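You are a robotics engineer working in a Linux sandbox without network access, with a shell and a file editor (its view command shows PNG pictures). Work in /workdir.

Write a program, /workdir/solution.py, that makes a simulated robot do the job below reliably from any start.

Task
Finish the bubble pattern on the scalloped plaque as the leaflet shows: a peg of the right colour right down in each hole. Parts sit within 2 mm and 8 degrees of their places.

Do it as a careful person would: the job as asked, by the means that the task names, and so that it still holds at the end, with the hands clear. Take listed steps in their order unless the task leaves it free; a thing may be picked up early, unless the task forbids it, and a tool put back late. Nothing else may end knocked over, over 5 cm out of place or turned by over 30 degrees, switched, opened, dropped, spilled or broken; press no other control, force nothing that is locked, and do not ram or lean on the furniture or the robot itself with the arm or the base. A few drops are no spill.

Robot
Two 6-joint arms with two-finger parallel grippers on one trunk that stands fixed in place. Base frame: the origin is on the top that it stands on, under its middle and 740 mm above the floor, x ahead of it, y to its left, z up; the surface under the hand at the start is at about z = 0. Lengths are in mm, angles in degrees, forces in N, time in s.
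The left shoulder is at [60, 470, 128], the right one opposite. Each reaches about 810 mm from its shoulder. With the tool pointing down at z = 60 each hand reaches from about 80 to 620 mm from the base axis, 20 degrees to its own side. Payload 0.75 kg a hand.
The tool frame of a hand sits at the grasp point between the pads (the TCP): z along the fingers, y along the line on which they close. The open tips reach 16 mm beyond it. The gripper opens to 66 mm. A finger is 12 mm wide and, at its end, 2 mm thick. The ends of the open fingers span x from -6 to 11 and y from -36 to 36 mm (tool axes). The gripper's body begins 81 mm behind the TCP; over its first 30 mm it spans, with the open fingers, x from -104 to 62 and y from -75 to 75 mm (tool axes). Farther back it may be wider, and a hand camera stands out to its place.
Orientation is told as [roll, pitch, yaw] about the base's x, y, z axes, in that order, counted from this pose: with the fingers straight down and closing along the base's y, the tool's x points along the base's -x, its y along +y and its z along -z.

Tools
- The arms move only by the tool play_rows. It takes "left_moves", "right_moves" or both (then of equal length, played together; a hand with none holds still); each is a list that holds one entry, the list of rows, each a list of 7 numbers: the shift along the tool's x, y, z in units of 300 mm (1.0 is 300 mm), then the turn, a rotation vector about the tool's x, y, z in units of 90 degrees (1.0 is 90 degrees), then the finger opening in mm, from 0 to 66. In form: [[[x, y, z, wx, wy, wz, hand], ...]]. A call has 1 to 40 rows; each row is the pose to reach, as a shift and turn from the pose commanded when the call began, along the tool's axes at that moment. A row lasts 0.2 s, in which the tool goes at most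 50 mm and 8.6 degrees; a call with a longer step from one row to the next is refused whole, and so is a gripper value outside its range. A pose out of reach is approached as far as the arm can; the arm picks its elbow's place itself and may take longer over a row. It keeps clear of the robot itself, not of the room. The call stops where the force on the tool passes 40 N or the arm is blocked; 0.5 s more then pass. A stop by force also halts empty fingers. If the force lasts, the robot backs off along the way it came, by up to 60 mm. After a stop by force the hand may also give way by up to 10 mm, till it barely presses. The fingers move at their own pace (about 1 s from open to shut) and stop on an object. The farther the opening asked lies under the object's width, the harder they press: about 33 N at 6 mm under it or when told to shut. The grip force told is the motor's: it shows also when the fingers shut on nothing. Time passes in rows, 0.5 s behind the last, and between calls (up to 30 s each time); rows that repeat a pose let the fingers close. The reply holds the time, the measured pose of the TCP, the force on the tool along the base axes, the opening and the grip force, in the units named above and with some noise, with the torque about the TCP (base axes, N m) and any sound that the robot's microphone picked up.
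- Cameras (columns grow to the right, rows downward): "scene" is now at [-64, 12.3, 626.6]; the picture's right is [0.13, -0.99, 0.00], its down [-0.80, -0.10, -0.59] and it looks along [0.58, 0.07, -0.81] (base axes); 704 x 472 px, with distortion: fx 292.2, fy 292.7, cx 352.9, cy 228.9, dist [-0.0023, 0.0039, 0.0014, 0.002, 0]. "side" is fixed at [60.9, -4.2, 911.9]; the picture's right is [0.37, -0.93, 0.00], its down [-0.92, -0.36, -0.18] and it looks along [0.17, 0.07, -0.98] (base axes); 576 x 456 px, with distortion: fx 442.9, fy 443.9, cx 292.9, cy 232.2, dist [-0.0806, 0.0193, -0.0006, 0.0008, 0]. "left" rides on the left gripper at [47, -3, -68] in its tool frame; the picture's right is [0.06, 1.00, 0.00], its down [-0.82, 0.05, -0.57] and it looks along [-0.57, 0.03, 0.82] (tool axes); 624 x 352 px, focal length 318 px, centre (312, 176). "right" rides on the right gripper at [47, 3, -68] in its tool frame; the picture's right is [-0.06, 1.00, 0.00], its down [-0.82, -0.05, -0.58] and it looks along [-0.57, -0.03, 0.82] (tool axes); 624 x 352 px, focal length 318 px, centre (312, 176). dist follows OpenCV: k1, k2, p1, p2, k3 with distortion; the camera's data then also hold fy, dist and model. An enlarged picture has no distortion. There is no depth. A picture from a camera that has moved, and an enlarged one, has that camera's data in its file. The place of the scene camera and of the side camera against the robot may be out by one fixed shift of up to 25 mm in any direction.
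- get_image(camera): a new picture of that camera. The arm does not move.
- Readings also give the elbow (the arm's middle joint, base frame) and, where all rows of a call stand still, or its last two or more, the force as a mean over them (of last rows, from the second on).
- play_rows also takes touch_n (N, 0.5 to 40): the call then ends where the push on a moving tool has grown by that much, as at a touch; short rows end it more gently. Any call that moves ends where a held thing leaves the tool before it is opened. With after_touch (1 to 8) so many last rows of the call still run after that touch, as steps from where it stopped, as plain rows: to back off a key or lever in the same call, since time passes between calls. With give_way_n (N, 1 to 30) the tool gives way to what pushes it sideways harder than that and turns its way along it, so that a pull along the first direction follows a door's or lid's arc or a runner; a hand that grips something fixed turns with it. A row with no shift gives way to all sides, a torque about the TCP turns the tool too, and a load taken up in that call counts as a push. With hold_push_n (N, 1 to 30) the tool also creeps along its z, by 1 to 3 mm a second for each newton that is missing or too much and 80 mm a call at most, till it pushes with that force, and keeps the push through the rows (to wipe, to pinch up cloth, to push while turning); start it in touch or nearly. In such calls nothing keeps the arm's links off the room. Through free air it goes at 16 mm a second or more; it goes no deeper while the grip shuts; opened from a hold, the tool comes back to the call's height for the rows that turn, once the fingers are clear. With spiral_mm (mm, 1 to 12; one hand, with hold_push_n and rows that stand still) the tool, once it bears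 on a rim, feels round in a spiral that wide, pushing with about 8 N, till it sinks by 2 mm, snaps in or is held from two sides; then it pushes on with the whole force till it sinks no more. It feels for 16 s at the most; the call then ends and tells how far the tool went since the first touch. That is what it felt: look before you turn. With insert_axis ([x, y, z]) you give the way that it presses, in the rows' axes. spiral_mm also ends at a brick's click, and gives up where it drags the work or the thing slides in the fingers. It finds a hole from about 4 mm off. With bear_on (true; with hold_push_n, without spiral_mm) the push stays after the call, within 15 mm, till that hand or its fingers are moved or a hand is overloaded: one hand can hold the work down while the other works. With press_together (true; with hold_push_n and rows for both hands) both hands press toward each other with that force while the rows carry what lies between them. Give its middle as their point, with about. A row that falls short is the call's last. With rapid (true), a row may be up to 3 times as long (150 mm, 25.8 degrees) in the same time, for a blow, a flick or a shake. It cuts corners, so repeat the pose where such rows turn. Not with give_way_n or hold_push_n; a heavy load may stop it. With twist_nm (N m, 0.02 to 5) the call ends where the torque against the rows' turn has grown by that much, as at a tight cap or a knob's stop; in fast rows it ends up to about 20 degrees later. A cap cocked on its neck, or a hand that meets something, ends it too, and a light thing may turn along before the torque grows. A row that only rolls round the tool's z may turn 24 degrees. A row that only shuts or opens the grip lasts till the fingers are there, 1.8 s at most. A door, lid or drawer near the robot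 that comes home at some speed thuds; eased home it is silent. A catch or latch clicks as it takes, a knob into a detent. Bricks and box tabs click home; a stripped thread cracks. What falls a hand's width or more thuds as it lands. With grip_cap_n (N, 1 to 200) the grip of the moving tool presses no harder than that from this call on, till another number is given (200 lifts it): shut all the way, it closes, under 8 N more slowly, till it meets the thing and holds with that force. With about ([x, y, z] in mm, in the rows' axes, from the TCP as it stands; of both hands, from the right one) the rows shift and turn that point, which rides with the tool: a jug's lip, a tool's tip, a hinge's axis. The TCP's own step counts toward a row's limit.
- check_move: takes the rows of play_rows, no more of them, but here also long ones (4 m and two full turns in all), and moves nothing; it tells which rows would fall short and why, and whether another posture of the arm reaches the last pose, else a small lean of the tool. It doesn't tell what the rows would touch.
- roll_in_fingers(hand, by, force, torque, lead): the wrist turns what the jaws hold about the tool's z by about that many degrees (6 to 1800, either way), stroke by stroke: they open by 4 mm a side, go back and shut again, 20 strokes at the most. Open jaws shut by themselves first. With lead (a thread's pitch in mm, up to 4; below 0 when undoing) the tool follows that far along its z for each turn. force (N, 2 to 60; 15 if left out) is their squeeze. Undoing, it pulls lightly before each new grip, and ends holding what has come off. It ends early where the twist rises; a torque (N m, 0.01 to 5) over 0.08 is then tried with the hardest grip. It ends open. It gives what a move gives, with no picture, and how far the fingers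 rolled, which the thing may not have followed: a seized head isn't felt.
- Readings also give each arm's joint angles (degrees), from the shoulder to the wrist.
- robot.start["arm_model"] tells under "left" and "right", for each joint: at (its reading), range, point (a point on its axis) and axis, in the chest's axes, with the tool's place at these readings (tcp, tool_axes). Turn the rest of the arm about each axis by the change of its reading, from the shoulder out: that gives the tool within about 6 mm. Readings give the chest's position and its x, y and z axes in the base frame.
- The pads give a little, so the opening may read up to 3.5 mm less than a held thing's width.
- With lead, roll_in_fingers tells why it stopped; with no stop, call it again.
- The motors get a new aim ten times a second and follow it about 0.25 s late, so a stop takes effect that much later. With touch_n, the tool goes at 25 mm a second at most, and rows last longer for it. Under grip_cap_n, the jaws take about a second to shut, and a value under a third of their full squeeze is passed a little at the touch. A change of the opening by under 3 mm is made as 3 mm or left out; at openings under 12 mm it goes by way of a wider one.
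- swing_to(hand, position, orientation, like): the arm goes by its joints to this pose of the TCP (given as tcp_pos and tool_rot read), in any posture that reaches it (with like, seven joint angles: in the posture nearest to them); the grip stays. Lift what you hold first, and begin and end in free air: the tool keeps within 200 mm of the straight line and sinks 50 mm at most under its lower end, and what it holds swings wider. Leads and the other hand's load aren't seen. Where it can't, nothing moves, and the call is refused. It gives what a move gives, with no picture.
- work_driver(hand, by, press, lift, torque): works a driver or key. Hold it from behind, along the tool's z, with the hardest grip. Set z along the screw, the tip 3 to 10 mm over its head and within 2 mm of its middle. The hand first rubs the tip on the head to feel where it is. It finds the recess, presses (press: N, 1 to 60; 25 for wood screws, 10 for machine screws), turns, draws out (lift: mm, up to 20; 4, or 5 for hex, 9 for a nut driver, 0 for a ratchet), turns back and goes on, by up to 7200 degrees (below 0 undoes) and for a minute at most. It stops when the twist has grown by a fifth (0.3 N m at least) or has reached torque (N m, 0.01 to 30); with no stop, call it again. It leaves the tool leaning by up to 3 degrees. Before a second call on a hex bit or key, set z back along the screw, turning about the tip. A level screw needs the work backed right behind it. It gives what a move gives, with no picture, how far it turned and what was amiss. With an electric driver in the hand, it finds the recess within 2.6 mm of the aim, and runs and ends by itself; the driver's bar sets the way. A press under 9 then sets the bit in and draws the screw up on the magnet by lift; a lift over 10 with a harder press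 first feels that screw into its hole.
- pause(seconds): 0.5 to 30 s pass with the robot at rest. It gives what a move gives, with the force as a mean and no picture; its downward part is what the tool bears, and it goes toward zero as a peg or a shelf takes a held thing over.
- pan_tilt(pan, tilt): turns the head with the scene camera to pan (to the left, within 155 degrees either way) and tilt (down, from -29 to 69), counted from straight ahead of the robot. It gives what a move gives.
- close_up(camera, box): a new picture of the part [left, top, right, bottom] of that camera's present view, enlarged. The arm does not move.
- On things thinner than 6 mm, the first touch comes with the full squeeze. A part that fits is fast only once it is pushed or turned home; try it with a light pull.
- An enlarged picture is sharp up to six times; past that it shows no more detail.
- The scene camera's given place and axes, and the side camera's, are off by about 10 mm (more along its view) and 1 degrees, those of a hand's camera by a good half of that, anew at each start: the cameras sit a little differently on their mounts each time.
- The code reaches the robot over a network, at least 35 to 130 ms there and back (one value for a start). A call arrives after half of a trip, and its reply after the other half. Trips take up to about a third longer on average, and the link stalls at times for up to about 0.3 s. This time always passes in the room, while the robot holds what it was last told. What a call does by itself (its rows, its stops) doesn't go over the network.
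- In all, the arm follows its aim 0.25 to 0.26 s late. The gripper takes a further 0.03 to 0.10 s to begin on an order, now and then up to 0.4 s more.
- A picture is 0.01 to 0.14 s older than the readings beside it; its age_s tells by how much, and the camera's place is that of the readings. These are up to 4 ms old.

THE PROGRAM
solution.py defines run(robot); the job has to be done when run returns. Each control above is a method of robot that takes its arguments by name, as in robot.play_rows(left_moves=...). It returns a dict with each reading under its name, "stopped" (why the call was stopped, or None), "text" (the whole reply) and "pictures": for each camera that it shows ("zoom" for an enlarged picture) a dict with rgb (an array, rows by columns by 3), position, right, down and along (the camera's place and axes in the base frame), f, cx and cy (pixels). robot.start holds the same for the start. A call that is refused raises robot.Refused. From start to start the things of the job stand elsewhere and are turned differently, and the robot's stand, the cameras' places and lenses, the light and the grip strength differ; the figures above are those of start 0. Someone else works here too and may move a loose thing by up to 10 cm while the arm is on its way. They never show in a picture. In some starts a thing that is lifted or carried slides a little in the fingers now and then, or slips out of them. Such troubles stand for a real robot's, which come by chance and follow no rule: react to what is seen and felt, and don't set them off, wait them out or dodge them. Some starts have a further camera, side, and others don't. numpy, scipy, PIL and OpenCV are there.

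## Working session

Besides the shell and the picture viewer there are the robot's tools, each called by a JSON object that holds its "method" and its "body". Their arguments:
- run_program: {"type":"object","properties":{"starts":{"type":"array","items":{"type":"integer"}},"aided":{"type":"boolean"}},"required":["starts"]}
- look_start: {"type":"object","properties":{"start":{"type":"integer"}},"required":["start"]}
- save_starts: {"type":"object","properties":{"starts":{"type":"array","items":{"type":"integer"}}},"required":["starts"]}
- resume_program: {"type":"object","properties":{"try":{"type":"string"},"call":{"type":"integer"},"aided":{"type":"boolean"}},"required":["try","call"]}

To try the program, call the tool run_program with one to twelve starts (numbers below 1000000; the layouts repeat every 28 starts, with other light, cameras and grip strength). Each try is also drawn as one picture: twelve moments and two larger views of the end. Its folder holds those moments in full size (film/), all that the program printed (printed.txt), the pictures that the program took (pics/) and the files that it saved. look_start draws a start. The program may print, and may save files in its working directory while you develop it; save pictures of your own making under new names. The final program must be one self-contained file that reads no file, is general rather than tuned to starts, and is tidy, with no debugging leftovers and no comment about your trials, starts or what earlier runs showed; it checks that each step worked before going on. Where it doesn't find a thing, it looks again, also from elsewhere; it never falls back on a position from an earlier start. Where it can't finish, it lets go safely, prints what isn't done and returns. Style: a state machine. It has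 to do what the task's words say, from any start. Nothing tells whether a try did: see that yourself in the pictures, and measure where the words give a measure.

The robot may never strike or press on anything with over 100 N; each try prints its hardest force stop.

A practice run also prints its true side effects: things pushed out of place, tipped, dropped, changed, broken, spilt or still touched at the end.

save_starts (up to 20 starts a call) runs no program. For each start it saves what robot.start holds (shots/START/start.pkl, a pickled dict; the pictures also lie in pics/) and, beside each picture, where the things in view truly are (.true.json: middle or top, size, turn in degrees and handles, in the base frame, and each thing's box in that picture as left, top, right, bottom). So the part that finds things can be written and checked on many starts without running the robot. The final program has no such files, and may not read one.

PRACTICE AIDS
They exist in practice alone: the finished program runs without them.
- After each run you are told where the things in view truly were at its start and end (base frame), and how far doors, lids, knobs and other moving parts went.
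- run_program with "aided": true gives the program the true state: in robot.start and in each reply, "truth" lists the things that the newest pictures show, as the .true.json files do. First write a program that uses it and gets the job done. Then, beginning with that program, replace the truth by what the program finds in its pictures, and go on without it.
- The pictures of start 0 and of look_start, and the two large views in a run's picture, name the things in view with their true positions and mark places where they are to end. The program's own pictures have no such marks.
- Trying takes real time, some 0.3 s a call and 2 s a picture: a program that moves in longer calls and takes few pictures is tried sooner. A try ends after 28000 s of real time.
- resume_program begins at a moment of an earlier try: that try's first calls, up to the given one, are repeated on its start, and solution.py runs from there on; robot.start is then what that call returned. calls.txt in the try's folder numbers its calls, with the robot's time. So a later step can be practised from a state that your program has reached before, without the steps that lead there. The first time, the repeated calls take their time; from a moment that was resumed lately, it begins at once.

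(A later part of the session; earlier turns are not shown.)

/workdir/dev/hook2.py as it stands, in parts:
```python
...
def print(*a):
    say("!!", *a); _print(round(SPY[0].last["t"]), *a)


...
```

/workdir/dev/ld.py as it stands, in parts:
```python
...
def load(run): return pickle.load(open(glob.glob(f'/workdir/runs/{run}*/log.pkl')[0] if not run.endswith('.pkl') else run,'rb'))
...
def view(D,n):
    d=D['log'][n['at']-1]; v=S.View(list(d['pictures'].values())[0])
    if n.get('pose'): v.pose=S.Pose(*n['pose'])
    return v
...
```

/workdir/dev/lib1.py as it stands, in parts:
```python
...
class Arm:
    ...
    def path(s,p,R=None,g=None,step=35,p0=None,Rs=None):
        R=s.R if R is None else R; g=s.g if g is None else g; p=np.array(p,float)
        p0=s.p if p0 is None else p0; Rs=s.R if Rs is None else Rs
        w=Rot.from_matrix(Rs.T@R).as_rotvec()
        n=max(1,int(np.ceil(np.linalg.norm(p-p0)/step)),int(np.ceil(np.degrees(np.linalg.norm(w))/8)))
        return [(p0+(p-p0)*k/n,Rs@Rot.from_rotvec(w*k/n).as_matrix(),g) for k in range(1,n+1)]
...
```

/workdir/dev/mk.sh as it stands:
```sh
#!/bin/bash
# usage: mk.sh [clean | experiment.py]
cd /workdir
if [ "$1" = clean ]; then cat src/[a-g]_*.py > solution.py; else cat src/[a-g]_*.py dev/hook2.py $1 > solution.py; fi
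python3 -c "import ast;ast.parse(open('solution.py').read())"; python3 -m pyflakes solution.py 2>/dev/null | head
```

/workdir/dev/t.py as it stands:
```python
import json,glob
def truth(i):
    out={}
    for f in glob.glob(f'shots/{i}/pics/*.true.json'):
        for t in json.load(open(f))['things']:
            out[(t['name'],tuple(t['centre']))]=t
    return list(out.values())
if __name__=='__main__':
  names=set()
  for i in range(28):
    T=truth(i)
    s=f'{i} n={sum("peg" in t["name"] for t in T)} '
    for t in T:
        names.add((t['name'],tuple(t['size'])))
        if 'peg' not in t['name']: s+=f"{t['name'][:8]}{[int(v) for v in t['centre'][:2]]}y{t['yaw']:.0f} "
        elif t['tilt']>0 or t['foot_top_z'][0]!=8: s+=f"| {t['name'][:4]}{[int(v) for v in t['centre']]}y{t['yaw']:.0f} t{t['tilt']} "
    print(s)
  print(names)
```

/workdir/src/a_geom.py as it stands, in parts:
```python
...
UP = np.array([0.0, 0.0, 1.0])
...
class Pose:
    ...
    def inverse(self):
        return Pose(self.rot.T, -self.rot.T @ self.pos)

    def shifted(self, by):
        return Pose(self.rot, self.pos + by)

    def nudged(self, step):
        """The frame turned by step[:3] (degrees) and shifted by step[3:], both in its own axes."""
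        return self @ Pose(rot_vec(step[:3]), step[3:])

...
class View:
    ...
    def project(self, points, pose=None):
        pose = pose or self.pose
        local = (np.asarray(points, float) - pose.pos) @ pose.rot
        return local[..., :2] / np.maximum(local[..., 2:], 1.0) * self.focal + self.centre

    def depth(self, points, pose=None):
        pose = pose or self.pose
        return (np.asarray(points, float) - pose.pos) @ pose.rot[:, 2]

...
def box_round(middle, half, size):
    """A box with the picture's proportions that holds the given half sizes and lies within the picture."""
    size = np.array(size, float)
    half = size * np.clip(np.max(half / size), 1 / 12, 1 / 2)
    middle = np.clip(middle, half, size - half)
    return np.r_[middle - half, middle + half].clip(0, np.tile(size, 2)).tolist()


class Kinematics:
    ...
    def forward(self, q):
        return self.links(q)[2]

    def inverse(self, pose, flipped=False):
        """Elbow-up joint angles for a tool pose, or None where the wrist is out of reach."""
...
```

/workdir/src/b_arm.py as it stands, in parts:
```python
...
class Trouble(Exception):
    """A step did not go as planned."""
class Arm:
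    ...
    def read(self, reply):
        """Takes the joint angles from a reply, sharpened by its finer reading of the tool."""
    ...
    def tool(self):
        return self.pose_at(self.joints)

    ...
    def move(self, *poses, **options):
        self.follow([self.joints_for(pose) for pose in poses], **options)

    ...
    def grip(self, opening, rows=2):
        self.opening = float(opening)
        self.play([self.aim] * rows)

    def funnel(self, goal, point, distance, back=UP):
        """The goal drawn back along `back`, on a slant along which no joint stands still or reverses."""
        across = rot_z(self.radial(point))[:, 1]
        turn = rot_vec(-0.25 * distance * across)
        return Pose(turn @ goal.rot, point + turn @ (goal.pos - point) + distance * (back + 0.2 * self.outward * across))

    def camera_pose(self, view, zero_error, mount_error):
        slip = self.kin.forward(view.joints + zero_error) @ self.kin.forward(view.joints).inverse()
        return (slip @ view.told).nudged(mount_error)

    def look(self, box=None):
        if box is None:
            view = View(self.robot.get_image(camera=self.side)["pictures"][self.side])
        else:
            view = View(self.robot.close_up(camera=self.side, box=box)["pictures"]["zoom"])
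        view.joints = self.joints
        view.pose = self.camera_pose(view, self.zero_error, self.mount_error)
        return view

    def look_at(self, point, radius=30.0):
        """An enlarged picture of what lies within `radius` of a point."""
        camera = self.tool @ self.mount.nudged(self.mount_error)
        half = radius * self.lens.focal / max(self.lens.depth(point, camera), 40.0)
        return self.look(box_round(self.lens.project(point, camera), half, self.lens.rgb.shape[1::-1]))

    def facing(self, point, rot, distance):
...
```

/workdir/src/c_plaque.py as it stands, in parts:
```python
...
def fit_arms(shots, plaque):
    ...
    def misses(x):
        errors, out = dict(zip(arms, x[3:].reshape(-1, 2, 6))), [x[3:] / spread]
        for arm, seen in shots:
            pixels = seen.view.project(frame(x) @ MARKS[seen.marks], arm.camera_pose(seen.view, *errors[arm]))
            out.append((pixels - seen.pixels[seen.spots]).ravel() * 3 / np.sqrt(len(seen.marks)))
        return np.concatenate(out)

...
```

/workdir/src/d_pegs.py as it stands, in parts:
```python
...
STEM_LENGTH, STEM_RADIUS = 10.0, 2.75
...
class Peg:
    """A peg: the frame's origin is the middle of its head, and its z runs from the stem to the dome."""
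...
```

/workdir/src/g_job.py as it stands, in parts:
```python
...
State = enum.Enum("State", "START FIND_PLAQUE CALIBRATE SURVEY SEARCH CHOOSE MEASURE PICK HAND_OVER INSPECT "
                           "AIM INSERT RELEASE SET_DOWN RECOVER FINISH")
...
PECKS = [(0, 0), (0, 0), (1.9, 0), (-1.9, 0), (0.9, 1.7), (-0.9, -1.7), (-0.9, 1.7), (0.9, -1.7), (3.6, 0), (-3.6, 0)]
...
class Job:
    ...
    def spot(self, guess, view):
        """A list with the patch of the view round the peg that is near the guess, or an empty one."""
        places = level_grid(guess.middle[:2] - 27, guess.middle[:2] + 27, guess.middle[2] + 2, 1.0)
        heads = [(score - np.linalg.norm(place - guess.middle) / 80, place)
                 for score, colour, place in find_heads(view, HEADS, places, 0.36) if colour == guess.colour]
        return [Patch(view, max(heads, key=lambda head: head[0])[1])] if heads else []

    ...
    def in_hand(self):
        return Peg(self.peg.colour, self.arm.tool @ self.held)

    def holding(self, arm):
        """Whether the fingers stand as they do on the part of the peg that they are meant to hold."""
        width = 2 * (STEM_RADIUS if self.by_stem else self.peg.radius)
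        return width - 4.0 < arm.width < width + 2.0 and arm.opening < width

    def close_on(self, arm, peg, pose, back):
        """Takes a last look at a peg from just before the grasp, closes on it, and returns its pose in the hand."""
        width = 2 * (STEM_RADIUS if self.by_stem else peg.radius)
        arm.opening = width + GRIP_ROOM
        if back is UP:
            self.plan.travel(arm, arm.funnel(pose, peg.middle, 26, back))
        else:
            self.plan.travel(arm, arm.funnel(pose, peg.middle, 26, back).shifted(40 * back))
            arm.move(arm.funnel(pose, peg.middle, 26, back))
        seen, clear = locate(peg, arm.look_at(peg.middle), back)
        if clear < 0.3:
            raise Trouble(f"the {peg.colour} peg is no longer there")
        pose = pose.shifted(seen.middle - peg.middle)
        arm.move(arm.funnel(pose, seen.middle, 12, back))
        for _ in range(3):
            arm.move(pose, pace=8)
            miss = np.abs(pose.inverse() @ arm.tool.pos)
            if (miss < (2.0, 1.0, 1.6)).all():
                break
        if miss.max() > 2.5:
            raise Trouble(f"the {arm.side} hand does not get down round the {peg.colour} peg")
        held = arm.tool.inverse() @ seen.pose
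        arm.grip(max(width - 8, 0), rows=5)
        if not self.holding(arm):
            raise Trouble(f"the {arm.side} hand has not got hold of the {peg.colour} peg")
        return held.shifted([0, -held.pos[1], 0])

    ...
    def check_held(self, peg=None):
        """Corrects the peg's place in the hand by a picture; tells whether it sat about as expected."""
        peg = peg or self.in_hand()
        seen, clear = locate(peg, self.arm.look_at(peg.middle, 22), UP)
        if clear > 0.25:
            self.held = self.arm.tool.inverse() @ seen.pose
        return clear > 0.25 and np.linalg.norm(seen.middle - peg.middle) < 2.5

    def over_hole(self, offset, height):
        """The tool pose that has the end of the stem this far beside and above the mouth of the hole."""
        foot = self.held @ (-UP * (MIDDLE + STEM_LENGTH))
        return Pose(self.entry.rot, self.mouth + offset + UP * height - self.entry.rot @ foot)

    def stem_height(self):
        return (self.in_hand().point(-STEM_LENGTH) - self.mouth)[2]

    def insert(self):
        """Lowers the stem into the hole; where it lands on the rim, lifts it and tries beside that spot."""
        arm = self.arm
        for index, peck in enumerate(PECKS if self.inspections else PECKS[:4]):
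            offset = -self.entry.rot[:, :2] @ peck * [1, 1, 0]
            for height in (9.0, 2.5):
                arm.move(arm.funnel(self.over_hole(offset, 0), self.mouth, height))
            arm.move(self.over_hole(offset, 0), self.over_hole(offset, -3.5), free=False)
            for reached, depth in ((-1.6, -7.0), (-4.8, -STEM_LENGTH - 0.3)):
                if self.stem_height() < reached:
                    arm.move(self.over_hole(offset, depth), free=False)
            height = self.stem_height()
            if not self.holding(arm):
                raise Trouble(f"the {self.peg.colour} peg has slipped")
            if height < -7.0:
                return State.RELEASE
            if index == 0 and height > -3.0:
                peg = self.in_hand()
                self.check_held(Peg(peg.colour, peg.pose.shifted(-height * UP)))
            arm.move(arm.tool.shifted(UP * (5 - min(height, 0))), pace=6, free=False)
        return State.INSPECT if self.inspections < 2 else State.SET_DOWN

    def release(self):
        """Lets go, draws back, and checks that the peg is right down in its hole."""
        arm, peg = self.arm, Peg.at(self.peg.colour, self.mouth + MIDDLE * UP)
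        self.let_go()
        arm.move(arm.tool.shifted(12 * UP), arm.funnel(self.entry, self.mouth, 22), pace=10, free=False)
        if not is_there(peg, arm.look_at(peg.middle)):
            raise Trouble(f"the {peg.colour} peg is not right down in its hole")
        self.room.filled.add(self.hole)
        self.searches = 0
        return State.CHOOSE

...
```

```bash
cd /workdir && python3 - <<'EOF'
import re
def sub(f,a,b,c=1):
    s=open(f).read(); assert s.count(a)>=1,(f,a); open(f,'w').write(s.replace(a,b) if c==0 else s.replace(a,b,c))
sub('src/b_arm.py','''    def camera_pose(self, view, zero_error, mount_error):
        slip = self.kin.forward(view.joints + zero_error) @ self.kin.forward(view.joints).inverse()
        return (slip @ view.told).nudged(mount_error)
''','''    def camera_pose(self, q, zero_error, mount_error):
        return self.kin.forward(q + zero_error) @ self.mount.nudged(mount_error)

    @property
    def camera(self):
        return self.camera_pose(self.joints, self.zero_error, self.mount_error)
''')
sub('src/b_arm.py','''        view.joints = self.joints
        view.pose = self.camera_pose(view, self.zero_error, self.mount_error)
''','''        view.joints, view.pose = self.joints, self.camera
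''')
sub('src/b_arm.py','''        camera = self.tool @ self.mount.nudged(self.mount_error)
        half = radius * self.lens.focal / max(self.lens.depth(point, camera), 40.0)
        return self.look(box_round(self.lens.project(point, camera), half, self.lens.rgb.shape[1::-1]))
''','''        half = radius * self.lens.focal / max(self.lens.depth(point, self.camera), 40.0)
        return self.look(box_round(self.lens.project(point, self.camera), half, self.lens.rgb.shape[1::-1]))
''')
sub('src/c_plaque.py','arm.camera_pose(seen.view, *errors[arm])','arm.camera_pose(seen.view.joints, *errors[arm])')
sub('src/g_job.py','arm.grip(max(width - 8, 0), rows=5)','arm.grip(0, rows=6)')
s=open('src/g_job.py').read()
a=s.index('    def insert(self):'); b=s.index('    def release(self):')
s=s[:a]+'''    def lower(self, offset):
        """Lowers the stem beside the hole's middle by `offset` for as long as it follows; returns its height."""
        arm = self.arm
        for height in (9.0, 2.5):
            arm.move(arm.funnel(self.over_hole(offset, 0), self.mouth, height))
        for depths in ((0.0, 3.0), (5.5,), (8.0,), (STEM_LENGTH + 0.3,)):
            arm.move(*[self.over_hole(offset, -depth) for depth in depths], free=False)
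            if self.stem_height() > 2.3 - depths[-1]:
                break
        if not self.holding(arm):
            raise Trouble(f"the {self.peg.colour} peg has slipped")
        return self.stem_height()

    def insert(self):
        """Lowers the stem into the hole; where it lands on the rim, lifts it and tries beside that spot."""
        arm = self.arm
        for index, peck in enumerate(PECKS if self.inspections else PECKS[:4]):
            height = self.lower(-self.entry.rot[:, :2] @ peck * [1, 1, 0])
            entered = height < 3 - STEM_LENGTH
            if entered and self.check_held():
                return State.RELEASE
            if index == 0 and height > -0.7:
                peg = self.in_hand()
                self.check_held(Peg(peg.colour, peg.pose.shifted(-height * UP)))
            arm.move(arm.tool.shifted(UP * (5 - min(height, 0))), pace=6, free=False)
            if entered:
                break
        return State.INSPECT if self.inspections < 2 else State.SET_DOWN

'''+s[b:]
open('src/g_job.py','w').write(s)
EOF
python3 - <<'EOF'
import sys; sys.path.insert(0,'/workdir/dev')
from ld import *
D=load('019')
# zoom pictures keep the lens axes?
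n=0
for i,d in enumerate(D['log']):
    if d['call']=='close_up' and d['args']['camera']!='scene' and D['log'][i-1]['call']=='get_image':
        a=list(d['pictures'].values())[0]; b=list(D['log'][i-1]['pictures'].values())[0]; print(np.array(a['along'])-b['along'],np.array(a['position'])-b['position']); n+=1
        if n>3: break
EOF
dev/mk.sh; python3 dev/t.py 2>/dev/null | head -40
```

```text
[-0.  0. -0.] [-0.1  0.1 -0.1]
[ 0. -0.  0.] [ 0.  -0.1 -0.1]
[-0. -0. -0.] [-0.1  0.  -0.1]
[-0. -0. -0.] [0. 0. 0.]
0 n=14 scallope[313, 67]y-82 | blue[97, -141, 12]y-123 t0 | pink[253, -57, 13]y-62 t151 drop hol[297, -146]y-78 
1 n=14 scallope[291, -27]y-92 | blue[230, -364, 12]y122 t0 | pink[145, -55, 13]y-8 t0 drop hol[319, 201]y-84 
2 n=14 scallope[209, 85]y-83 | blue[52, -191, 12]y-69 t0 | red [204, -60, 11]y-114 t0 plaque l[447, 3]y-89 
3 n=14 scallope[206, -28]y-104 | blue[123, -280, 12]y26 t0 | pink[225, -161, 13]y-64 t151 plaque l[471, -97]y-87 
4 n=14 scallope[222, 14]y-87 | blue[81, -279, 12]y158 t0 | red [200, -127, 11]y-33 t0 plaque l[500, -11]y-93 
5 n=14 scallope[218, 19]y-82 | blue[205, -295, 12]y-174 t0 plaque l[471, 0]y-92 
6 n=14 scallope[186, -91]y-103 | blue[-40, -176, 12]y175 t0 drop hol[224, -334]y-53 
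7 n=14 scallope[268, 60]y-77 | blue[225, -285, 12]y10 t0 plaque l[509, 60]y-90 
8 n=14 scallope[260, 32]y-83 | blue[151, -316, 12]y-93 t0 | red [312, -120, 11]y42 t0 drop hol[240, -195]y-90 
9 n=14 scallope[215, -13]y-93 | blue[19, -162, 12]y171 t0 plaque l[495, -10]y-84 
10 n=13 scallope[300, 81]y-85 | blue[106, -178, 12]y-179 t0 | pink[342, -76, 13]y10 t0 drop hol[291, 306]y-88 drop hol[316, -151]y-91 
11 n=14 scallope[245, -23]y-90 | blue[187, -342, 12]y74 t0 | blue[223, 145, 20]y-16 t3 plaque l[498, -33]y-88 
12 n=14 scallope[217, -51]y-88 | blue[-6, -337, 12]y133 t0 | gree[77, -15, 12]y-143 t0 plaque l[456, -15]y-91 
13 n=14 scallope[365, 72]y-85 | blue[198, -230, 12]y83 t0 | red [330, -73, 11]y-179 t0 | gree[231, 204, 9]y169 t90 drop hol[277, 299]y-99 
14 n=15 scallope[266, -86]y-89 | blue[176, -401, 12]y-65 t0 | gree[258, 53, 12]y83 t0 | pink[265, -222, 13]y1 t0 
15 n=13 scallope[224, 12]y-103 | blue[139, -335, 12]y-88 t0 plaque l[489, -21]y-96 drop hol[200, 247]y-110 
16 n=14 scallope[258, -39]y-91 | blue[139, -207, 12]y162 t0 | gree[316, 111, 12]y105 t0 drop hol[389, -262]y-76 
17 n=14 scallope[301, 59]y-89 | blue[231, -242, 12]y-37 t0 | pink[159, -4, 13]y-85 t0 drop hol[290, -145]y-90 
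18 n=14 scallope[197, -59]y-83 | blue[59, -257, 12]y-128 t0 plaque l[455, -35]y-87 
19 n=14 scallope[253, -35]y157 plaque l[560, 32]y-88 
20 n=14 scallope[270, -42]y-87 | blue[156, -389, 12]y-117 t0 | red [411, -72, 11]y-37 t0 | gree[214, 119, 12]y106 t0 | pink[173, -187, 13]y-106 t0 drop hol[295, -270]y-88 
21 n=13 scallope[234, 64]y-83 | blue[86, -273, 12]y-103 t151 plaque l[488, -38]y-90 drop hol[325, 274]y-103 
22 n=14 scallope[335, -34]y-79 | blue[286, -386, 12]y139 t0 drop hol[363, -252]y-85 
23 n=14 scallope[234, 70]y-85 | blue[76, -125, 12]y-130 t0 | pink[227, -78, 13]y-136 t0 drop hol[240, -145]y-90 
24 n=15 scallope[305, -25]y-103 | blue[152, -274, 12]y-96 t0 | red [374, -181, 11]y137 t0 | pink[331, -185, 13]y158 t0 
25 n=14 scallope[247, -67]y-89 | blue[131, -311, 12]y-174 t0 | red [236, -216, 11]y-10 t0 drop hol[254, 145]y-103 
26 n=14 scallope[264, -27]y-76 | blue[228, -373, 12]y-43 t0 drop hol[337, 205]y-72 
27 n=14 scallope[225, -40]y-92 | blue[98, -210, 12]y-18 t0 | gree[352, -239, 11]y96 t110 | pink[292, -185, 13]y-82 t0 plaque l[471, 54]y-85 
{('pink bubble peg', (24.0, 24.0, 25.0)), ('plaque leaflet', (420.0, 193.0, 265.0)), ('yellow bubble peg', (19.0, 19.0, 24.0)), ('drop holder', (92.0, 180.0, 18.0)), ('red bubble peg', (16.0, 16.0, 23.0)), ('blue bubble peg', (21.0, 21.0, 24.0)), ('green bubble peg', (19.0, 19.0, 24.0)), ('scalloped plaque', (214.0, 214.0, 18.0))}
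```

{"method": "run_program", "body": {"starts": [0,13], "aided": true}}

```text
start 0: the program ran to its end; ended at 533 s after 364 calls; force stops 0; side effects: none; picture: runs/020_start0/film.png
truly, at the start (base frame, mm): scalloped plaque middle [313.0, 67.0, 9.0], turned -82.0 degrees; blue bubble peg middle [236.0, 277.0, 20.0], turned -70.0 degrees; blue bubble peg middle [97.0, -141.0, 12.0], turned -123.0 degrees; blue bubble peg middle [334.0, 264.0, 20.0], turned -70.0 degrees; red bubble peg middle [277.0, 292.0, 19.0], turned -70.0 degrees; red bubble peg middle [314.0, -119.0, 19.0], turned -78.0 degrees; red bubble peg middle [375.0, 278.0, 19.0], turned -70.0 degrees; red bubble peg middle [280.0, -173.0, 19.0], turned -78.0 degrees; green bubble peg middle [292.0, 249.0, 20.0], turned -70.0 degrees; green bubble peg middle [228.0, -137.0, 20.0], turned -78.0 degrees; green bubble peg middle [357.0, -110.0, 20.0], turned -78.0 degrees; pink bubble peg middle [360.0, 322.0, 21.0], turned -70.0 degrees; pink bubble peg middle [253.0, -57.0, 13.0], turned -62.0 degrees; pink bubble peg middle [318.0, 307.0, 21.0], turned -70.0 degrees; yellow bubble peg middle [323.0, -164.0, 20.0], turned -78.0 degrees; drop holder middle [297.0, -146.0, 9.0], turned -78.0 degrees
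truly, at the end (base frame, mm): scalloped plaque middle [313.0, 67.0, 9.0], turned -82.0 degrees; blue bubble peg middle [378.0, 101.0, 17.0], turned 2.0 degrees; blue bubble peg middle [97.0, -141.0, 12.0], turned -123.0 degrees; blue bubble peg middle [406.0, 392.0, 12.0], turned 22.0 degrees; red bubble peg middle [277.0, 292.0, 19.0], turned -70.0 degrees; red bubble peg middle [314.0, -119.0, 19.0], turned -78.0 degrees; red bubble peg middle [375.0, 278.0, 19.0], turned -70.0 degrees; red bubble peg middle [280.0, -173.0, 19.0], turned -78.0 degrees; green bubble peg middle [293.0, 249.0, 20.0], turned -70.0 degrees; green bubble peg middle [228.0, -137.0, 20.0], turned -78.0 degrees; green bubble peg middle [357.0, -110.0, 20.0], turned -78.0 degrees; pink bubble peg middle [360.0, 321.0, 21.0], turned -70.0 degrees; pink bubble peg middle [253.0, -57.0, 13.0], turned -62.0 degrees; pink bubble peg middle [319.0, 307.0, 21.0], turned -70.0 degrees; drop holder middle [306.0, 278.0, 9.0], turned -70.0 degrees; yellow bubble peg middle [251.0, 234.0, 20.0], turned -70.0 degrees
119 AIM: the plaque is not where it was
134 AIM: the plaque is not where it was
150 AIM: the plaque is not where it was
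166 AIM: the plaque is not where it was
181 AIM: the plaque is not where it was
197 AIM: the plaque is not where it was
212 AIM: the plaque is not where it was
228 AIM: the plaque is not where it was
243 AIM: the plaque is not where it was
258 AIM: the plaque is not where it was
308 AIM: the plaque is not where it was
325 AIM: the plaque is not where it was
341 AIM: the plaque is not where it was
358 AIM: the plaque is not where it was
374 AIM: the plaque is not where it was
390 AIM: the plaque is not where it was
407 AIM: the plaque is not where it was
423 AIM: the plaque is not where it was
439 AIM: the plaque is not where it was
455 AIM: the plaque is not where it was
471 AIM: the plaque is not where it was
487 AIM: the plaque is not where it was
504 AIM: the plaque is not where it was
516 AIM: the left arm was stopped on its way
526 FINISH: the blue peg was put down
533 Not done: 2 blue hole(s) without a peg.
533 Not done: 4 red hole(s) without a peg.
533 Not done: 3 green hole(s) without a peg.
533 Not done: 3 pink hole(s) without a peg.
pecks 1 inspect 0 cpu 68 pics 244

start 13: the program ran to its end; ended at 854 s after 458 calls; force stops 0; side effects: none; picture: runs/020_start13/film.png
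truly, at the start (base frame, mm): scalloped plaque middle [365.0, 72.0, 9.0], turned -85.0 degrees; blue bubble peg middle [216.0, 332.0, 20.0], turned -99.0 degrees; blue bubble peg middle [198.0, -230.0, 12.0], turned 83.0 degrees; blue bubble peg middle [296.0, 273.0, 20.0], turned -99.0 degrees; red bubble peg middle [259.0, 325.0, 19.0], turned -99.0 degrees; red bubble peg middle [330.0, -73.0, 11.0], turned -179.0 degrees; red bubble peg middle [339.0, 267.0, 19.0], turned -99.0 degrees; red bubble peg middle [234.0, -173.0, 19.0], turned -89.0 degrees; green bubble peg middle [231.0, 204.0, 9.0], turned 169.0 degrees; green bubble peg middle [189.0, -128.0, 20.0], turned -89.0 degrees; green bubble peg middle [321.0, -125.0, 20.0], turned -89.0 degrees; pink bubble peg middle [346.0, 312.0, 21.0], turned -99.0 degrees; pink bubble peg middle [233.0, -127.0, 21.0], turned -89.0 degrees; pink bubble peg middle [303.0, 319.0, 21.0], turned -99.0 degrees; drop holder middle [277.0, 299.0, 9.0], turned -99.0 degrees; yellow bubble peg middle [278.0, -172.0, 20.0], turned -89.0 degrees
truly, at the end (base frame, mm): scalloped plaque middle [365.0, 72.0, 9.0], turned -85.0 degrees; blue bubble peg middle [432.0, 102.0, 17.0], turned -58.0 degrees; blue bubble peg middle [429.0, 34.0, 17.0], turned -149.0 degrees; blue bubble peg middle [413.0, 69.0, 17.0], turned -110.0 degrees; red bubble peg middle [378.0, 52.0, 16.0], turned -105.0 degrees; red bubble peg middle [402.0, 123.0, 16.0], turned 165.0 degrees; red bubble peg middle [381.0, 91.0, 16.0], turned -111.0 degrees; red bubble peg middle [394.0, 17.0, 16.0], turned -87.0 degrees; green bubble peg middle [350.0, 22.0, 17.0], turned -162.0 degrees; green bubble peg middle [341.0, 74.0, 17.0], turned -103.0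 degrees; green bubble peg middle [356.0, 124.0, 17.0], turned -77.0 degrees; pink bubble peg middle [303.0, 73.0, 18.0], turned -137.0 degrees; pink bubble peg middle [308.0, 27.0, 18.0], turned -99.0 degrees; pink bubble peg middle [312.0, 119.0, 18.0], turned -134.0 degrees; drop holder middle [277.0, 299.0, 9.0], turned -99.0 degrees; yellow bubble peg middle [208.0, 286.0, 20.0], turned -99.0 degrees
266 MEASURE: no red peg is at [327. -74.]
851 Done: every hole has its peg.
pecks 14 inspect 3 cpu 43 pics 153
```

```bash
cd /workdir && ls runs | tail -3 && sed -n 1,60p runs/020_start0/trace.txt | cut -c1-260; grep -n "STOP\|TEXT" runs/020_start0/trace.txt
```

```text
019_start5
020_start0
020_start13
START call 0 t 0 left
FIND_PLAQUE call 2 t 4 left
   plaque 0 35 spots (35, 13, array([306.1,  75.9,  19.4]), 0.7)
CALIBRATE call 5 t 5 left
   calib [8, 8] rms 0.18 [311.7  69.2  15. ] [-1.9 -0.1  0.1  2.7  2.3  0.2][ 0.   0.   0.  -0.9 -0.3 -5.5] [ 0.6  0.1 -0.2 -0.  -1.   2.9][ 0.7 -0.3  0.  -1.5 -3.7 -6. ]
SURVEY call 40 t 89 left
   plaque 18 61 spots (61, 23, array([311.7,  69.1,  15. ]), 0.0)
   filled [] loose [('bl', 99, -142, 13), ('re', 281, -170, 23), ('ye', 323, -161, 23), ('gr', 229, -135, 23), ('gr', 359, -107, 23), ('re', 314, -116, 23), ('pi', 251, -55, 13), ('bl', 229, 277, 23), ('bl', 328, 266, 23), ('gr', 287, 251, 23), ('re', 369, 280
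CHOOSE call 48 t 89 left
MEASURE call 48 t 89 left blue [229.4 277.5  23. ]
   identify 19 2 True [231.3 279.1  23.4] tilt 0@98 [true [236.0, 277.0, 20.0] tilt 0]
   grasp head lean 0 [ 50.  -5. 136.  -3.  47.  -4.]
PICK call 52 t 104 left
   locate 20 shift [-0.1 -0.4 -0. ] clear 0.89 
     move 54 z 32.6 miss [1.8 0.6 1.9] F [-2.3  5.3  0.3] w 33.1
     move 55 z 20.4 miss [1.2 0.8 1.5] F [-2.6  5.5  0.5] w 33.1
     move 57 z 34.4 miss [ 0.9 -0.3  0.2] F [ 0.7  1.1 -6.3] w 19.4
AIM call 58 t 114 left held [ 4.2  0.  14.5] [ -0.3   0.  -57.3] hole None
   plaque 21 17 spots None
!! AIM: the plaque is not where it was
RECOVER call 60 t 119 left held [ 4.2  0.  14.5] [ -0.3   0.  -57.3] hole 2
SURVEY call 61 t 120 left held [ 4.2  0.  14.5] [ -0.3   0.  -57.3] hole 2
   plaque 22 61 spots (61, 23, array([311.8,  69.1,  15. ]), 0.0)
   filled [] loose [('bl', 99, -142, 13), ('re', 281, -170, 23), ('ye', 323, -161, 23), ('gr', 229, -135, 23), ('gr', 359, -107, 23), ('re', 314, -116, 23), ('pi', 251, -55, 13), ('bl', 328, 266, 23), ('gr', 289, 251, 23), ('ye', 246, 234, 23), ('re', 369, 280
AIM call 70 t 126 left held [ 4.2  0.  14.5] [ -0.3   0.  -57.3] hole 2
   plaque 23 18 spots None
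!! AIM: the plaque is not where it was
RECOVER call 72 t 134 left held [ 4.2  0.  14.5] [ -0.3   0.  -57.3] hole 2
SURVEY call 73 t 136 left held [ 4.2  0.  14.5] [ -0.3   0.  -57.3] hole 2
   plaque 24 63 spots (63, 23, array([311.7,  69.1,  15. ]), 0.0)
   filled [] loose [('bl', 99, -142, 13), ('re', 281, -170, 23), ('ye', 325, -161, 23), ('gr', 229, -135, 23), ('gr', 359, -107, 23), ('re', 314, -116, 23), ('pi', 251, -55, 13), ('bl', 328, 266, 23), ('gr', 289, 251, 23), ('re', 369, 280, 23), ('ye', 246, 234
AIM call 82 t 142 left held [ 4.2  0.  14.5] [ -0.3   0.  -57.3] hole 2
   plaque 25 18 spots None
!! AIM: the plaque is not where it was
RECOVER call 84 t 150 left held [ 4.2  0.  14.5] [ -0.3   0.  -57.3] hole 2
SURVEY call 85 t 152 left held [ 4.2  0.  14.5] [ -0.3   0.  -57.3] hole 2
   plaque 26 62 spots (62, 23, array([311.8,  69.1,  15. ]), 0.0)
   filled [] loose [('bl', 99, -142, 13), ('re', 281, -170, 23), ('ye', 323, -161, 23), ('gr', 229, -135, 23), ('gr', 359, -107, 23), ('re', 314, -116, 23), ('pi', 251, -55, 13), ('bl', 328, 266, 23), ('gr', 287, 251, 23), ('ye', 246, 234, 23), ('re', 369, 280
AIM call 94 t 157 left held [ 4.2  0.  14.5] [ -0.3   0.  -57.3] hole 2
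   plaque 27 18 spots None
!! AIM: the plaque is not where it was
RECOVER call 96 t 166 left held [ 4.2  0.  14.5] [ -0.3   0.  -57.3] hole 2
SURVEY call 97 t 167 left held [ 4.2  0.  14.5] [ -0.3   0.  -57.3] hole 2
   plaque 28 61 spots (61, 23, array([311.8,  69.1,  15. ]), 0.0)
   filled [] loose [('bl', 99, -142, 13), ('re', 281, -170, 23), ('ye', 323, -161, 23), ('gr', 229, -135, 23), ('gr', 359, -107, 23), ('re', 314, -116, 23), ('pi', 251, -55, 13), ('bl', 328, 266, 23), ('gr', 287, 251, 23), ('ye', 246, 234, 23), ('re', 369, 280
AIM call 106 t 173 left held [ 4.2  0.  14.5] [ -0.3   0.  -57.3] hole 2
   plaque 29 18 spots None
!! AIM: the plaque is not where it was
RECOVER call 108 t 181 left held [ 4.2  0.  14.5] [ -0.3   0.  -57.3] hole 2
SURVEY call 109 t 183 left held [ 4.2  0.  14.5] [ -0.3   0.  -57.3] hole 2
   plaque 30 61 spots (61, 23, array([311.8,  69.1,  15. ]), 0.0)
   filled [] loose [('bl', 99, -142, 13), ('re', 281, -170, 23), ('ye', 323, -161, 23), ('gr', 229, -135, 23), ('gr', 359, -107, 23), ('re', 314, -116, 23), ('pi', 251, -55, 13), ('bl', 328, 266, 23), ('gr', 287, 251, 23), ('ye', 246, 234, 23), ('re', 369, 280
AIM call 118 t 189 left held [ 4.2  0.  14.5] [ -0.3   0.  -57.3] hole 2
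   plaque 31 18 spots None
!! AIM: the plaque is not where it was
RECOVER call 120 t 197 left held [ 4.2  0.  14.5] [ -0.3   0.  -57.3] hole 2
SURVEY call 121 t 198 left held [ 4.2  0.  14.5] [ -0.3   0.  -57.3] hole 2
   plaque 32 62 spots (62, 23, array([311.8,  69.1,  15. ]), 0.0)
   filled [] loose [('bl', 99, -142, 13), ('re', 281, -170, 23), ('ye', 323, -161, 23), ('gr', 229, -135, 23), ('gr', 359, -107, 23), ('re', 314, -116, 23), ('pi', 251, -55, 13), ('bl', 328, 266, 23), ('gr', 287, 251, 23), ('ye', 246, 234, 23), ('re', 369, 280
AIM call 130 t 204 left held [ 4.2  0.  14.5] [ -0.3   0.  -57.3] hole 2
202:   STOP 357 stopped in row 9 (left hand): the held thing left the tool; the commanded pose is now the measured one
```

```bash
cd /workdir && grep -v "^     move" runs/020_start13/trace.txt | cut -c1-220 | sed -n 1,190p
```

```text
START call 0 t 0 left
FIND_PLAQUE call 2 t 4 left
   plaque 0 35 spots (35, 13, array([371.3,  77.2,   2.1]), 1.3)
CALIBRATE call 5 t 5 left
   calib [8, 8] rms 0.19 [361.7  71.4  15. ] [ 1.   0.2  0.1 -2.1  0.1  0.6][ 0.3  0.3  0.2 -2.8 -3.7 -3.7] [-0.1  0.1 -0.2 -0.4  2.   0.6][-0.1 -0.2 -0.1  6.5  0.7 -3.5]
SURVEY call 40 t 88 left
   plaque 18 67 spots (67, 23, array([361.7,  71.5,  15.1]), 0.0)
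   filled [] loose [('bl', 195, -230, 13), ('gr', 184, -127, 23), ('bl', 212, 331, 23), ('ye', 205, 285, 23), ('ye', 271, -171, 23), ('re', 226, -172, 23), ('gr', 317, -126, 23), ('re', 327, -74, 13), ('pi', 228, -127, 2
CHOOSE call 48 t 88 left
MEASURE call 48 t 88 left blue [212.4 331.3  23. ]
   identify 19 2 True [214.2 332.3  23.1] tilt 0@-86 [true [216.0, 332.0, 20.0] tilt 0]
   grasp head lean 0 [ 41. -14. 145.   2.  49.   1.]
PICK call 52 t 103 left
   locate 20 shift [-0.  -0.5  0. ] clear 0.88 
AIM call 58 t 114 left held [ 3.8  0.  12.9] [ -0.4  -0.  -57.3] hole None
   plaque 21 12 spots (10, 2, array([361.4,  71.7,  14.7]), 0.1)
   locate 22 shift [0.2 0.1 0. ] clear 0.80 [true [434.0, 107.0, 50.0] tilt 6]
INSERT call 61 t 119 left held [ 3.6  0.1 12.9] [ -0.4  -0.  -57.3] hole 2
   locate 23 shift [-0.1  0.1  0. ] clear 0.76 [true [432.0, 102.0, 20.0] tilt 1]
RELEASE call 68 t 126 left held [ 3.7  0.2 12.9] [ -0.4  -0.  -57.3] hole 2
   locate 24 shift [-0.3 -0.   0. ] clear 0.66 [true [432.0, 102.0, 17.0] tilt 0]
CHOOSE call 71 t 130 left
MEASURE call 71 t 130 left blue [291.8 271.8  23. ]
   identify 25 2 True [294.3 272.9  22.5] tilt 0@42 [true [296.0, 273.0, 20.0] tilt 0]
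   grasp head lean 0 [ 39.   3. 126.   2.  51.   6.]
PICK call 75 t 141 left
   locate 26 shift [-0.4 -0.5 -0. ] clear 0.82 
AIM call 81 t 152 left held [ 3.9  0.  13.1] [  0.   -0.  -57.3] hole 2
   plaque 27 14 spots (11, 6, array([361.8,  71.6,  14.9]), 0.3)
   locate 28 shift [-0.4  0.3  0. ] clear 0.78 [true [414.0, 73.0, 50.0] tilt 5]
INSERT call 84 t 156 left held [ 4.4 -0.  13.1] [  0.   -0.  -57.3] hole 1
   locate 29 shift [ 0.2 -0.5 -0. ] clear 0.65 [true [413.0, 69.0, 18.0] tilt 0]
RELEASE call 91 t 163 left held [ 4.  -0.2 13.1] [  0.   -0.  -57.3] hole 1
   locate 30 shift [ 0.8  0.2 -0. ] clear 0.67 [true [413.0, 69.0, 17.0] tilt 0]
CHOOSE call 94 t 167 left
MEASURE call 95 t 173 right blue [ 194.9 -230.    13. ]
   orient 31 50:tilt 11@163 z15 50:tilt 19@-62 z15 47:tilt 174@18 z13
   identify 32 2 True [ 193.7 -229.3   15. ] tilt 0@-173 [true [198.0, -230.0, 12.0] tilt 0]
   grasp head lean 12 [ 62.   7. 124.  -1.  59.  -5.]
PICK call 99 t 186 right
   locate 33 shift [ 0.1  0.1 -0. ] clear 0.76 
AIM call 105 t 198 right held [ 3.7  0.  13.9] [ 12.  -0. -56.] hole 1
   plaque 34 18 spots (18, 8, array([361.9,  71.1,  14.8]), 0.0)
   locate 35 shift [0.2 0.2 0. ] clear 0.76 [true [432.0, 32.0, 51.0] tilt 6]
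INSERT call 108 t 205 right held [ 4.  -0.2 14. ] [ 12.  -0. -56.] hole 0
   locate 36 shift [-0.3 -0.1  0. ] clear 0.79 [true [429.0, 34.0, 20.0] tilt 0]
RELEASE call 115 t 212 right held [ 3.7 -0.1 13.9] [ 12.  -0. -56.] hole 0
   locate 37 shift [ 0.  -0.1  0. ] clear 0.73 [true [429.0, 34.0, 17.0] tilt 0]
CHOOSE call 118 t 216 right
MEASURE call 118 t 216 right red [ 226.3 -172.4   23. ]
   identify 38 2 True [ 229.3 -173.    23.1] tilt 0@-136 [true [234.0, -173.0, 19.0] tilt 0]
   grasp head lean 0 [ 60.   9. 118.   0.  51.   1.]
PICK call 122 t 228 right
   locate 39 shift [ 0.2 -0.1  0. ] clear 0.71 
AIM call 128 t 238 right held [ 2.8  0.  12.7] [ -0.1  -0.1 -57.3] hole 0
   plaque 40 14 spots (14, 9, array([361.9,  71.3,  14.8]), 0.3)
   locate 41 shift [-0.2 -0.4  0. ] clear 0.73 [true [397.0, 14.0, 47.0] tilt 5]
INSERT call 131 t 244 right held [ 3.3 -0.  12.7] [ -0.1  -0.1 -57.3] hole 3
   locate 42 shift [0.2 0.1 0. ] clear 0.71 [true [394.0, 18.0, 18.0] tilt 0]
RELEASE call 138 t 251 right held [ 3.1 -0.2 12.7] [ -0.1  -0.1 -57.3] hole 3
   locate 43 shift [-0.4 -0.6 -0. ] clear 0.67 [true [394.0, 18.0, 16.0] tilt 0]
CHOOSE call 141 t 256 right
MEASURE call 141 t 256 right red [327.  -73.7  13. ]
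!! MEASURE: no red peg is at [327. -74.]
RECOVER call 145 t 266 right
SURVEY call 147 t 269 right
   plaque 44 63 spots (63, 19, array([361.7,  71.4,  15.1]), 0.0)
   filled [0, 1, 2, 3] loose [('gr', 184, -127, 23), ('ye', 205, 285, 23), ('ye', 271, -171, 23), ('gr', 317, -126, 23), ('re', 248, -31, 13), ('pi', 228, -127, 23), ('re', 335, 264, 23), ('pi', 301, 319, 23), ('re', 256
CHOOSE call 156 t 275 right
MEASURE call 156 t 275 right red [248.3 -31.4  13. ]
   orient 49 40:tilt 87@153 z7 37:tilt 72@156 z8 34:tilt 45@172 z7
   identify 50 2 False [252.2 -31.3   7.4] tilt 87@153 [true [260.0, -33.0, 8.0] tilt 90]
   orient 51 60:tilt 92@152 z8 41:tilt 66@164 z8 39:tilt 47@175 z8
   identify 52 3 True [252.  -31.6   8.1] tilt 92@152 [true [260.0, -33.0, 8.0] tilt 90]
   grasp stem lean 110 [56. 33. 85. 21. 64. 75.]
PICK call 162 t 296 right
   locate 53 shift [ 1.1 -0.3  0. ] clear 0.75 
HAND_OVER call 168 t 310 right held [15.8  0.  17.2] [53.9  0.1 19.5] hole 3
   locate 54 shift [ 0.4 -0.6  0.6] clear 0.76 [true [305.0, -3.0, 168.0] tilt 49]
INSPECT call 181 t 343 left held [ 2.6  0.  13.9] [ 11.2  -0.9 -56.2] hole 3
   orient 55 35:tilt 4@49 z96 26:tilt 20@-67 z96 25:tilt 38@100 z97
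AIM call 188 t 376 left held [ 3.3 -0.4 13.7] [ 12.9   2.8 -55.8] hole 3
   plaque 56 14 spots (14, 11, array([361.7,  71.4,  14.8]), 0.3)
   locate 57 shift [ 0.7 -0.1  0. ] clear 0.70 [true [406.0, 127.0, 49.0] tilt 4]
INSERT call 191 t 380 left held [ 2.8  0.1 13.6] [ 12.9   2.8 -55.8] hole 6
   locate 58 shift [ 0.2 -0.1  0. ] clear 0.71 [true [402.0, 123.0, 20.0] tilt 4]
RELEASE call 198 t 387 left held [ 2.6  0.1 13.6] [ 12.9   2.8 -55.8] hole 6
   locate 59 shift [ 0.3 -0.4  0. ] clear 0.58 [true [402.0, 123.0, 16.0] tilt 0]
CHOOSE call 201 t 390 left
MEASURE call 201 t 390 left red [334.9 264.4  23. ]
   identify 60 2 True [337.5 265.8  22.6] tilt 0@119 [true [339.0, 266.0, 19.0] tilt 0]
   grasp head lean 0 [ 35.   9. 117.   2.  53.   5.]
PICK call 205 t 402 left
   locate 61 shift [-0.3 -0.6  0. ] clear 0.78 
AIM call 213 t 414 left held [ 4.   0.  14.1] [ -0.1  -0.2 -57.3] hole 6
   plaque 62 19 spots (18, 9, array([361.7,  71.4,  14.7]), 0.3)
   locate 63 shift [-0.6  0.6  0. ] clear 0.81 [true [382.0, 95.0, 49.0] tilt 5]
INSERT call 216 t 419 left held [ 4.8  0.  14. ] [ -0.1  -0.2 -57.3] hole 5
   locate 64 shift [ 0.3 -0.1  0. ] clear 0.67 [true [381.0, 91.0, 18.0] tilt 3]
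RELEASE call 223 t 426 left held [ 4.5  0.1 14. ] [ -0.1  -0.2 -57.3] hole 5
   locate 65 shift [-0.   0.1  0. ] clear 0.68 [true [381.0, 91.0, 16.0] tilt 0]
CHOOSE call 226 t 430 left
MEASURE call 226 t 430 left red [256.1 323.9  23. ]
   identify 66 2 True [257.3 325.7  23.1] tilt 0@172 [true [259.0, 325.0, 19.0] tilt 0]
   grasp head lean 0 [ 35.  -7. 138.   2.  49.  -3.]
PICK call 230 t 441 left
   locate 67 shift [-0.1 -0.8  0. ] clear 0.74 
AIM call 236 t 452 left held [ 4.1  0.  13.1] [ -0.2  -0.  -57.3] hole 5
   plaque 68 11 spots (11, 4, array([361.8,  71.4,  14.7]), 0.4)
   locate 69 shift [-0.2  0.2  0. ] clear 0.80 [true [382.0, 58.0, 49.0] tilt 6]
INSERT call 239 t 458 left held [ 4.3  0.  13.1] [ -0.2  -0.  -57.3] hole 4
   locate 70 shift [ 0.2 -0.1  0. ] clear 0.75 [true [378.0, 53.0, 19.0] tilt 0]
RELEASE call 253 t 473 left held [ 4.1  0.1 13.1] [ -0.2  -0.  -57.3] hole 4
   locate 71 shift [ 0.4 -0.2 -0. ] clear 0.73 [true [378.0, 53.0, 16.0] tilt 0]
CHOOSE call 256 t 477 left
MEASURE call 256 t 477 left green [224.1 202.1  13. ]
   orient 72 38:tilt 89@80 z9 27:tilt 108@62 z11 26:tilt 66@72 z7
   identify 73 2 False [229.1 206.5   9.1] tilt 89@80 [true [231.0, 204.0, 9.0] tilt 90]
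   orient 74 58:tilt 90@79 z9 38:tilt 45@121 z10 38:tilt 64@93 z7
   identify 75 3 True [228.6 206.4   8.6] tilt 90@79 [true [231.0, 204.0, 9.0] tilt 90]
   grasp stem lean 110 [ 66.  18. 111. -10.  68. -29.]
PICK call 262 t 493 left
   locate 76 shift [ 0.1 -0.4 -0. ] clear 0.71 
HAND_OVER call 268 t 505 left held [16.8  0.  17. ] [53.9  0.1 19.4] hole 4
   locate 77 shift [ 0.6 -0.7 -0.1] clear 0.74 [true [307.0, 3.0, 166.0] tilt 53]
INSPECT call 281 t 539 right held [ 2.4  0.  14.4] [ 33.1   0.8 -46.8] hole 4
AIM call 286 t 566 right held [ 2.4  0.  14.4] [ 33.1   0.8 -46.8] hole 4
   plaque 78 21 spots (21, 7, array([361.7,  71.3,  15.2]), 0.2)
   locate 79 shift [ 0.  -0.3  0. ] clear 0.75 [true [355.0, 18.0, 50.0] tilt 7]
INSERT call 289 t 572 right held [ 2.2 -0.2 14.3] [ 33.1   0.8 -46.8] hole 7
   locate 80 shift [ 0.4  0.  -0. ] clear 0.79 [true [350.0, 22.0, 19.0] tilt 2]
RELEASE call 296 t 579 right held [ 2.   0.  14.1] [ 33.1   0.8 -46.8] hole 7
   locate 81 shift [0.6 0.1 0. ] clear 0.77 [true [351.0, 22.0, 17.0] tilt 0]
CHOOSE call 299 t 583 right
MEASURE call 299 t 583 right green [ 184.2 -127.3   23. ]
   identify 82 2 True [ 185.1 -127.8   22.5] tilt 0@56 [true [189.0, -128.0, 20.0] tilt 0]
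   grasp head lean 12 [ 70.   6. 123.   1.  37.  -3.]
PICK call 303 t 598 right
   locate 83 shift [-0.5  0.1  0. ] clear 0.70 
AIM call 309 t 609 right held [ 4.1  0.  14.4] [-12.1   0.1 -56. ] hole 7
   plaque 84 9 spots (9, 3, array([361.9,  71.3,  15.3]), 0.3)
   locate 85 shift [ 0.7  0.8 -0. ] clear 0.77 [true [343.0, 70.0, 49.0] tilt 5]
INSERT call 312 t 614 right held [ 3.1 -0.3 14.7] [-12.1   0.1 -56. ] hole 8
   locate 86 shift [-0.4  0.  -0. ] clear 0.70 [true [341.0, 75.0, 22.0] tilt 7]
RELEASE call 324 t 627 right held [ 3.3  0.1 14.7] [-12.1   0.1 -56. ] hole 8
   locate 87 shift [-0.4 -0.8  0. ] clear 0.68 [true [341.0, 74.0, 17.0] tilt 0]
CHOOSE call 327 t 632 right
MEASURE call 327 t 632 right green [ 317.1 -125.8   23. ]
   identify 88 2 True [ 317.1 -125.7   22.5] tilt 0@-170 [true [321.0, -125.0, 20.0] tilt 0]
   grasp head lean 22 [ 53.  12. 117.   2.  27.  -4.]
PICK call 331 t 643 right
   locate 89 shift [-0.1 -0.3  0. ] clear 0.68 
AIM call 337 t 653 right held [ 3.3  0.  14.2] [-21.5   0.2 -53.1] hole 8
   plaque 90 7 spots (7, 2, array([361.8,  71.3,  14.7]), 0.6)
   locate 91 shift [ 1.2  1.6 -0. ] clear 0.75 [true [358.0, 122.0, 50.0] tilt 6]
INSERT call 340 t 658 right held [ 1.5 -0.2 15.1] [-21.5   0.2 -53.1] hole 9
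   locate 92 shift [-2.3 -3.2  0. ] clear 0.61 [true [356.0, 124.0, 19.0] tilt 1]
INSPECT call 353 t 674 right held [ 5.1  0.2 13.7] [-21.5   0.2 -53.1] hole 9
   orient 93 49:tilt 1@50 z95 20:tilt 33@-33 z94 20:tilt 25@-100 z95
AIM call 359 t 701 right held [ 4.9  0.1 14.1] [-22.4  -0.  -52.7] hole 9
   plaque 94 8 spots (8, 4, array([361.5,  70.7,  14.6]), 0.4)
   locate 95 shift [0.3 0.6 0. ] clear 0.76 [true [360.0, 122.0, 47.0] tilt 6]
INSERT call 362 t 706 right held [ 4.3  0.1 14.4] [-22.4  -0.  -52.7] hole 9
   locate 96 shift [-0.4 -0.6  0. ] clear 0.71 [true [357.0, 124.0, 27.0] tilt 2]
   locate 97 shift [-0.2 -0.7  0. ] clear 0.61 [true [356.0, 125.0, 18.0] tilt 5]
RELEASE call 374 t 719 right held [ 5.5  0.2 13.5] [-22.4  -0.  -52.7] hole 9
   locate 98 shift [ 0.2  0.5 -0. ] clear 0.69 [true [356.0, 124.0, 17.0] tilt 0]
CHOOSE call 377 t 724 right
MEASURE call 377 t 724 right pink [ 227.8 -127.3   23. ]
   identify 99 2 True [ 228.4 -126.9   23.3] tilt 0@-140 [true [232.0, -127.0, 21.0] tilt 0]
   grasp head lean 0 [ 64.  15. 109.   0.  54.  -6.]
PICK call 381 t 735 right
   locate 100 shift [-0.3 -0.6 -0. ] clear 0.66 
AIM call 389 t 748 right held [ 4.1  0.  14.8] [ -0.    0.1 -57.3] hole 9
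   plaque 101 17 spots (16, 2, array([361.8,  71. ,  14.9]), 0.2)
   locate 102 shift [-0.5 -0.9  0. ] clear 0.80 [true [311.0, 24.0, 47.0] tilt 5]
INSERT call 392 t 752 right held [ 5.2  0.  14.7] [ -0.    0.1 -57.3] hole 10
   locate 103 shift [0.3 0.5 0. ] clear 0.78 [true [308.0, 27.0, 18.0] tilt 1]
RELEASE call 399 t 759 right held [ 4.7  0.  14.7] [ -0.    0.1 -57.3] hole 10
   locate 104 shift [ 0.1  0.6 -0. ] clear 0.83 [true [308.0, 27.0, 18.0] tilt 0]
CHOOSE call 402 t 763 right
MEASURE call 403 t 771 left pink [300.7 319.4  23. ]
   identify 105 2 True [300.5 317.9  23.2] tilt 0@170 [true [302.0, 318.0, 21.0] tilt 0]
   grasp head lean 0 [ 31.  -1. 130.   2.  50.   7.]
PICK call 407 t 782 left
   locate 106 shift [-0.4 -0.1  0. ] clear 0.76 
AIM call 413 t 792 left held [ 3.6  0.  13.4] [ -0.3  -0.  -57.3] hole 10
   plaque 107 22 spots (22, 2, array([361.5,  70.9,  15.2]), 0.3)
   locate 108 shift [ 0.1 -0.1  0. ] clear 0.81 [true [315.0, 123.0, 50.0] tilt 5]
INSERT call 416 t 797 left held [ 3.5  0.  13.4] [ -0.3  -0.  -57.3] hole 12
```

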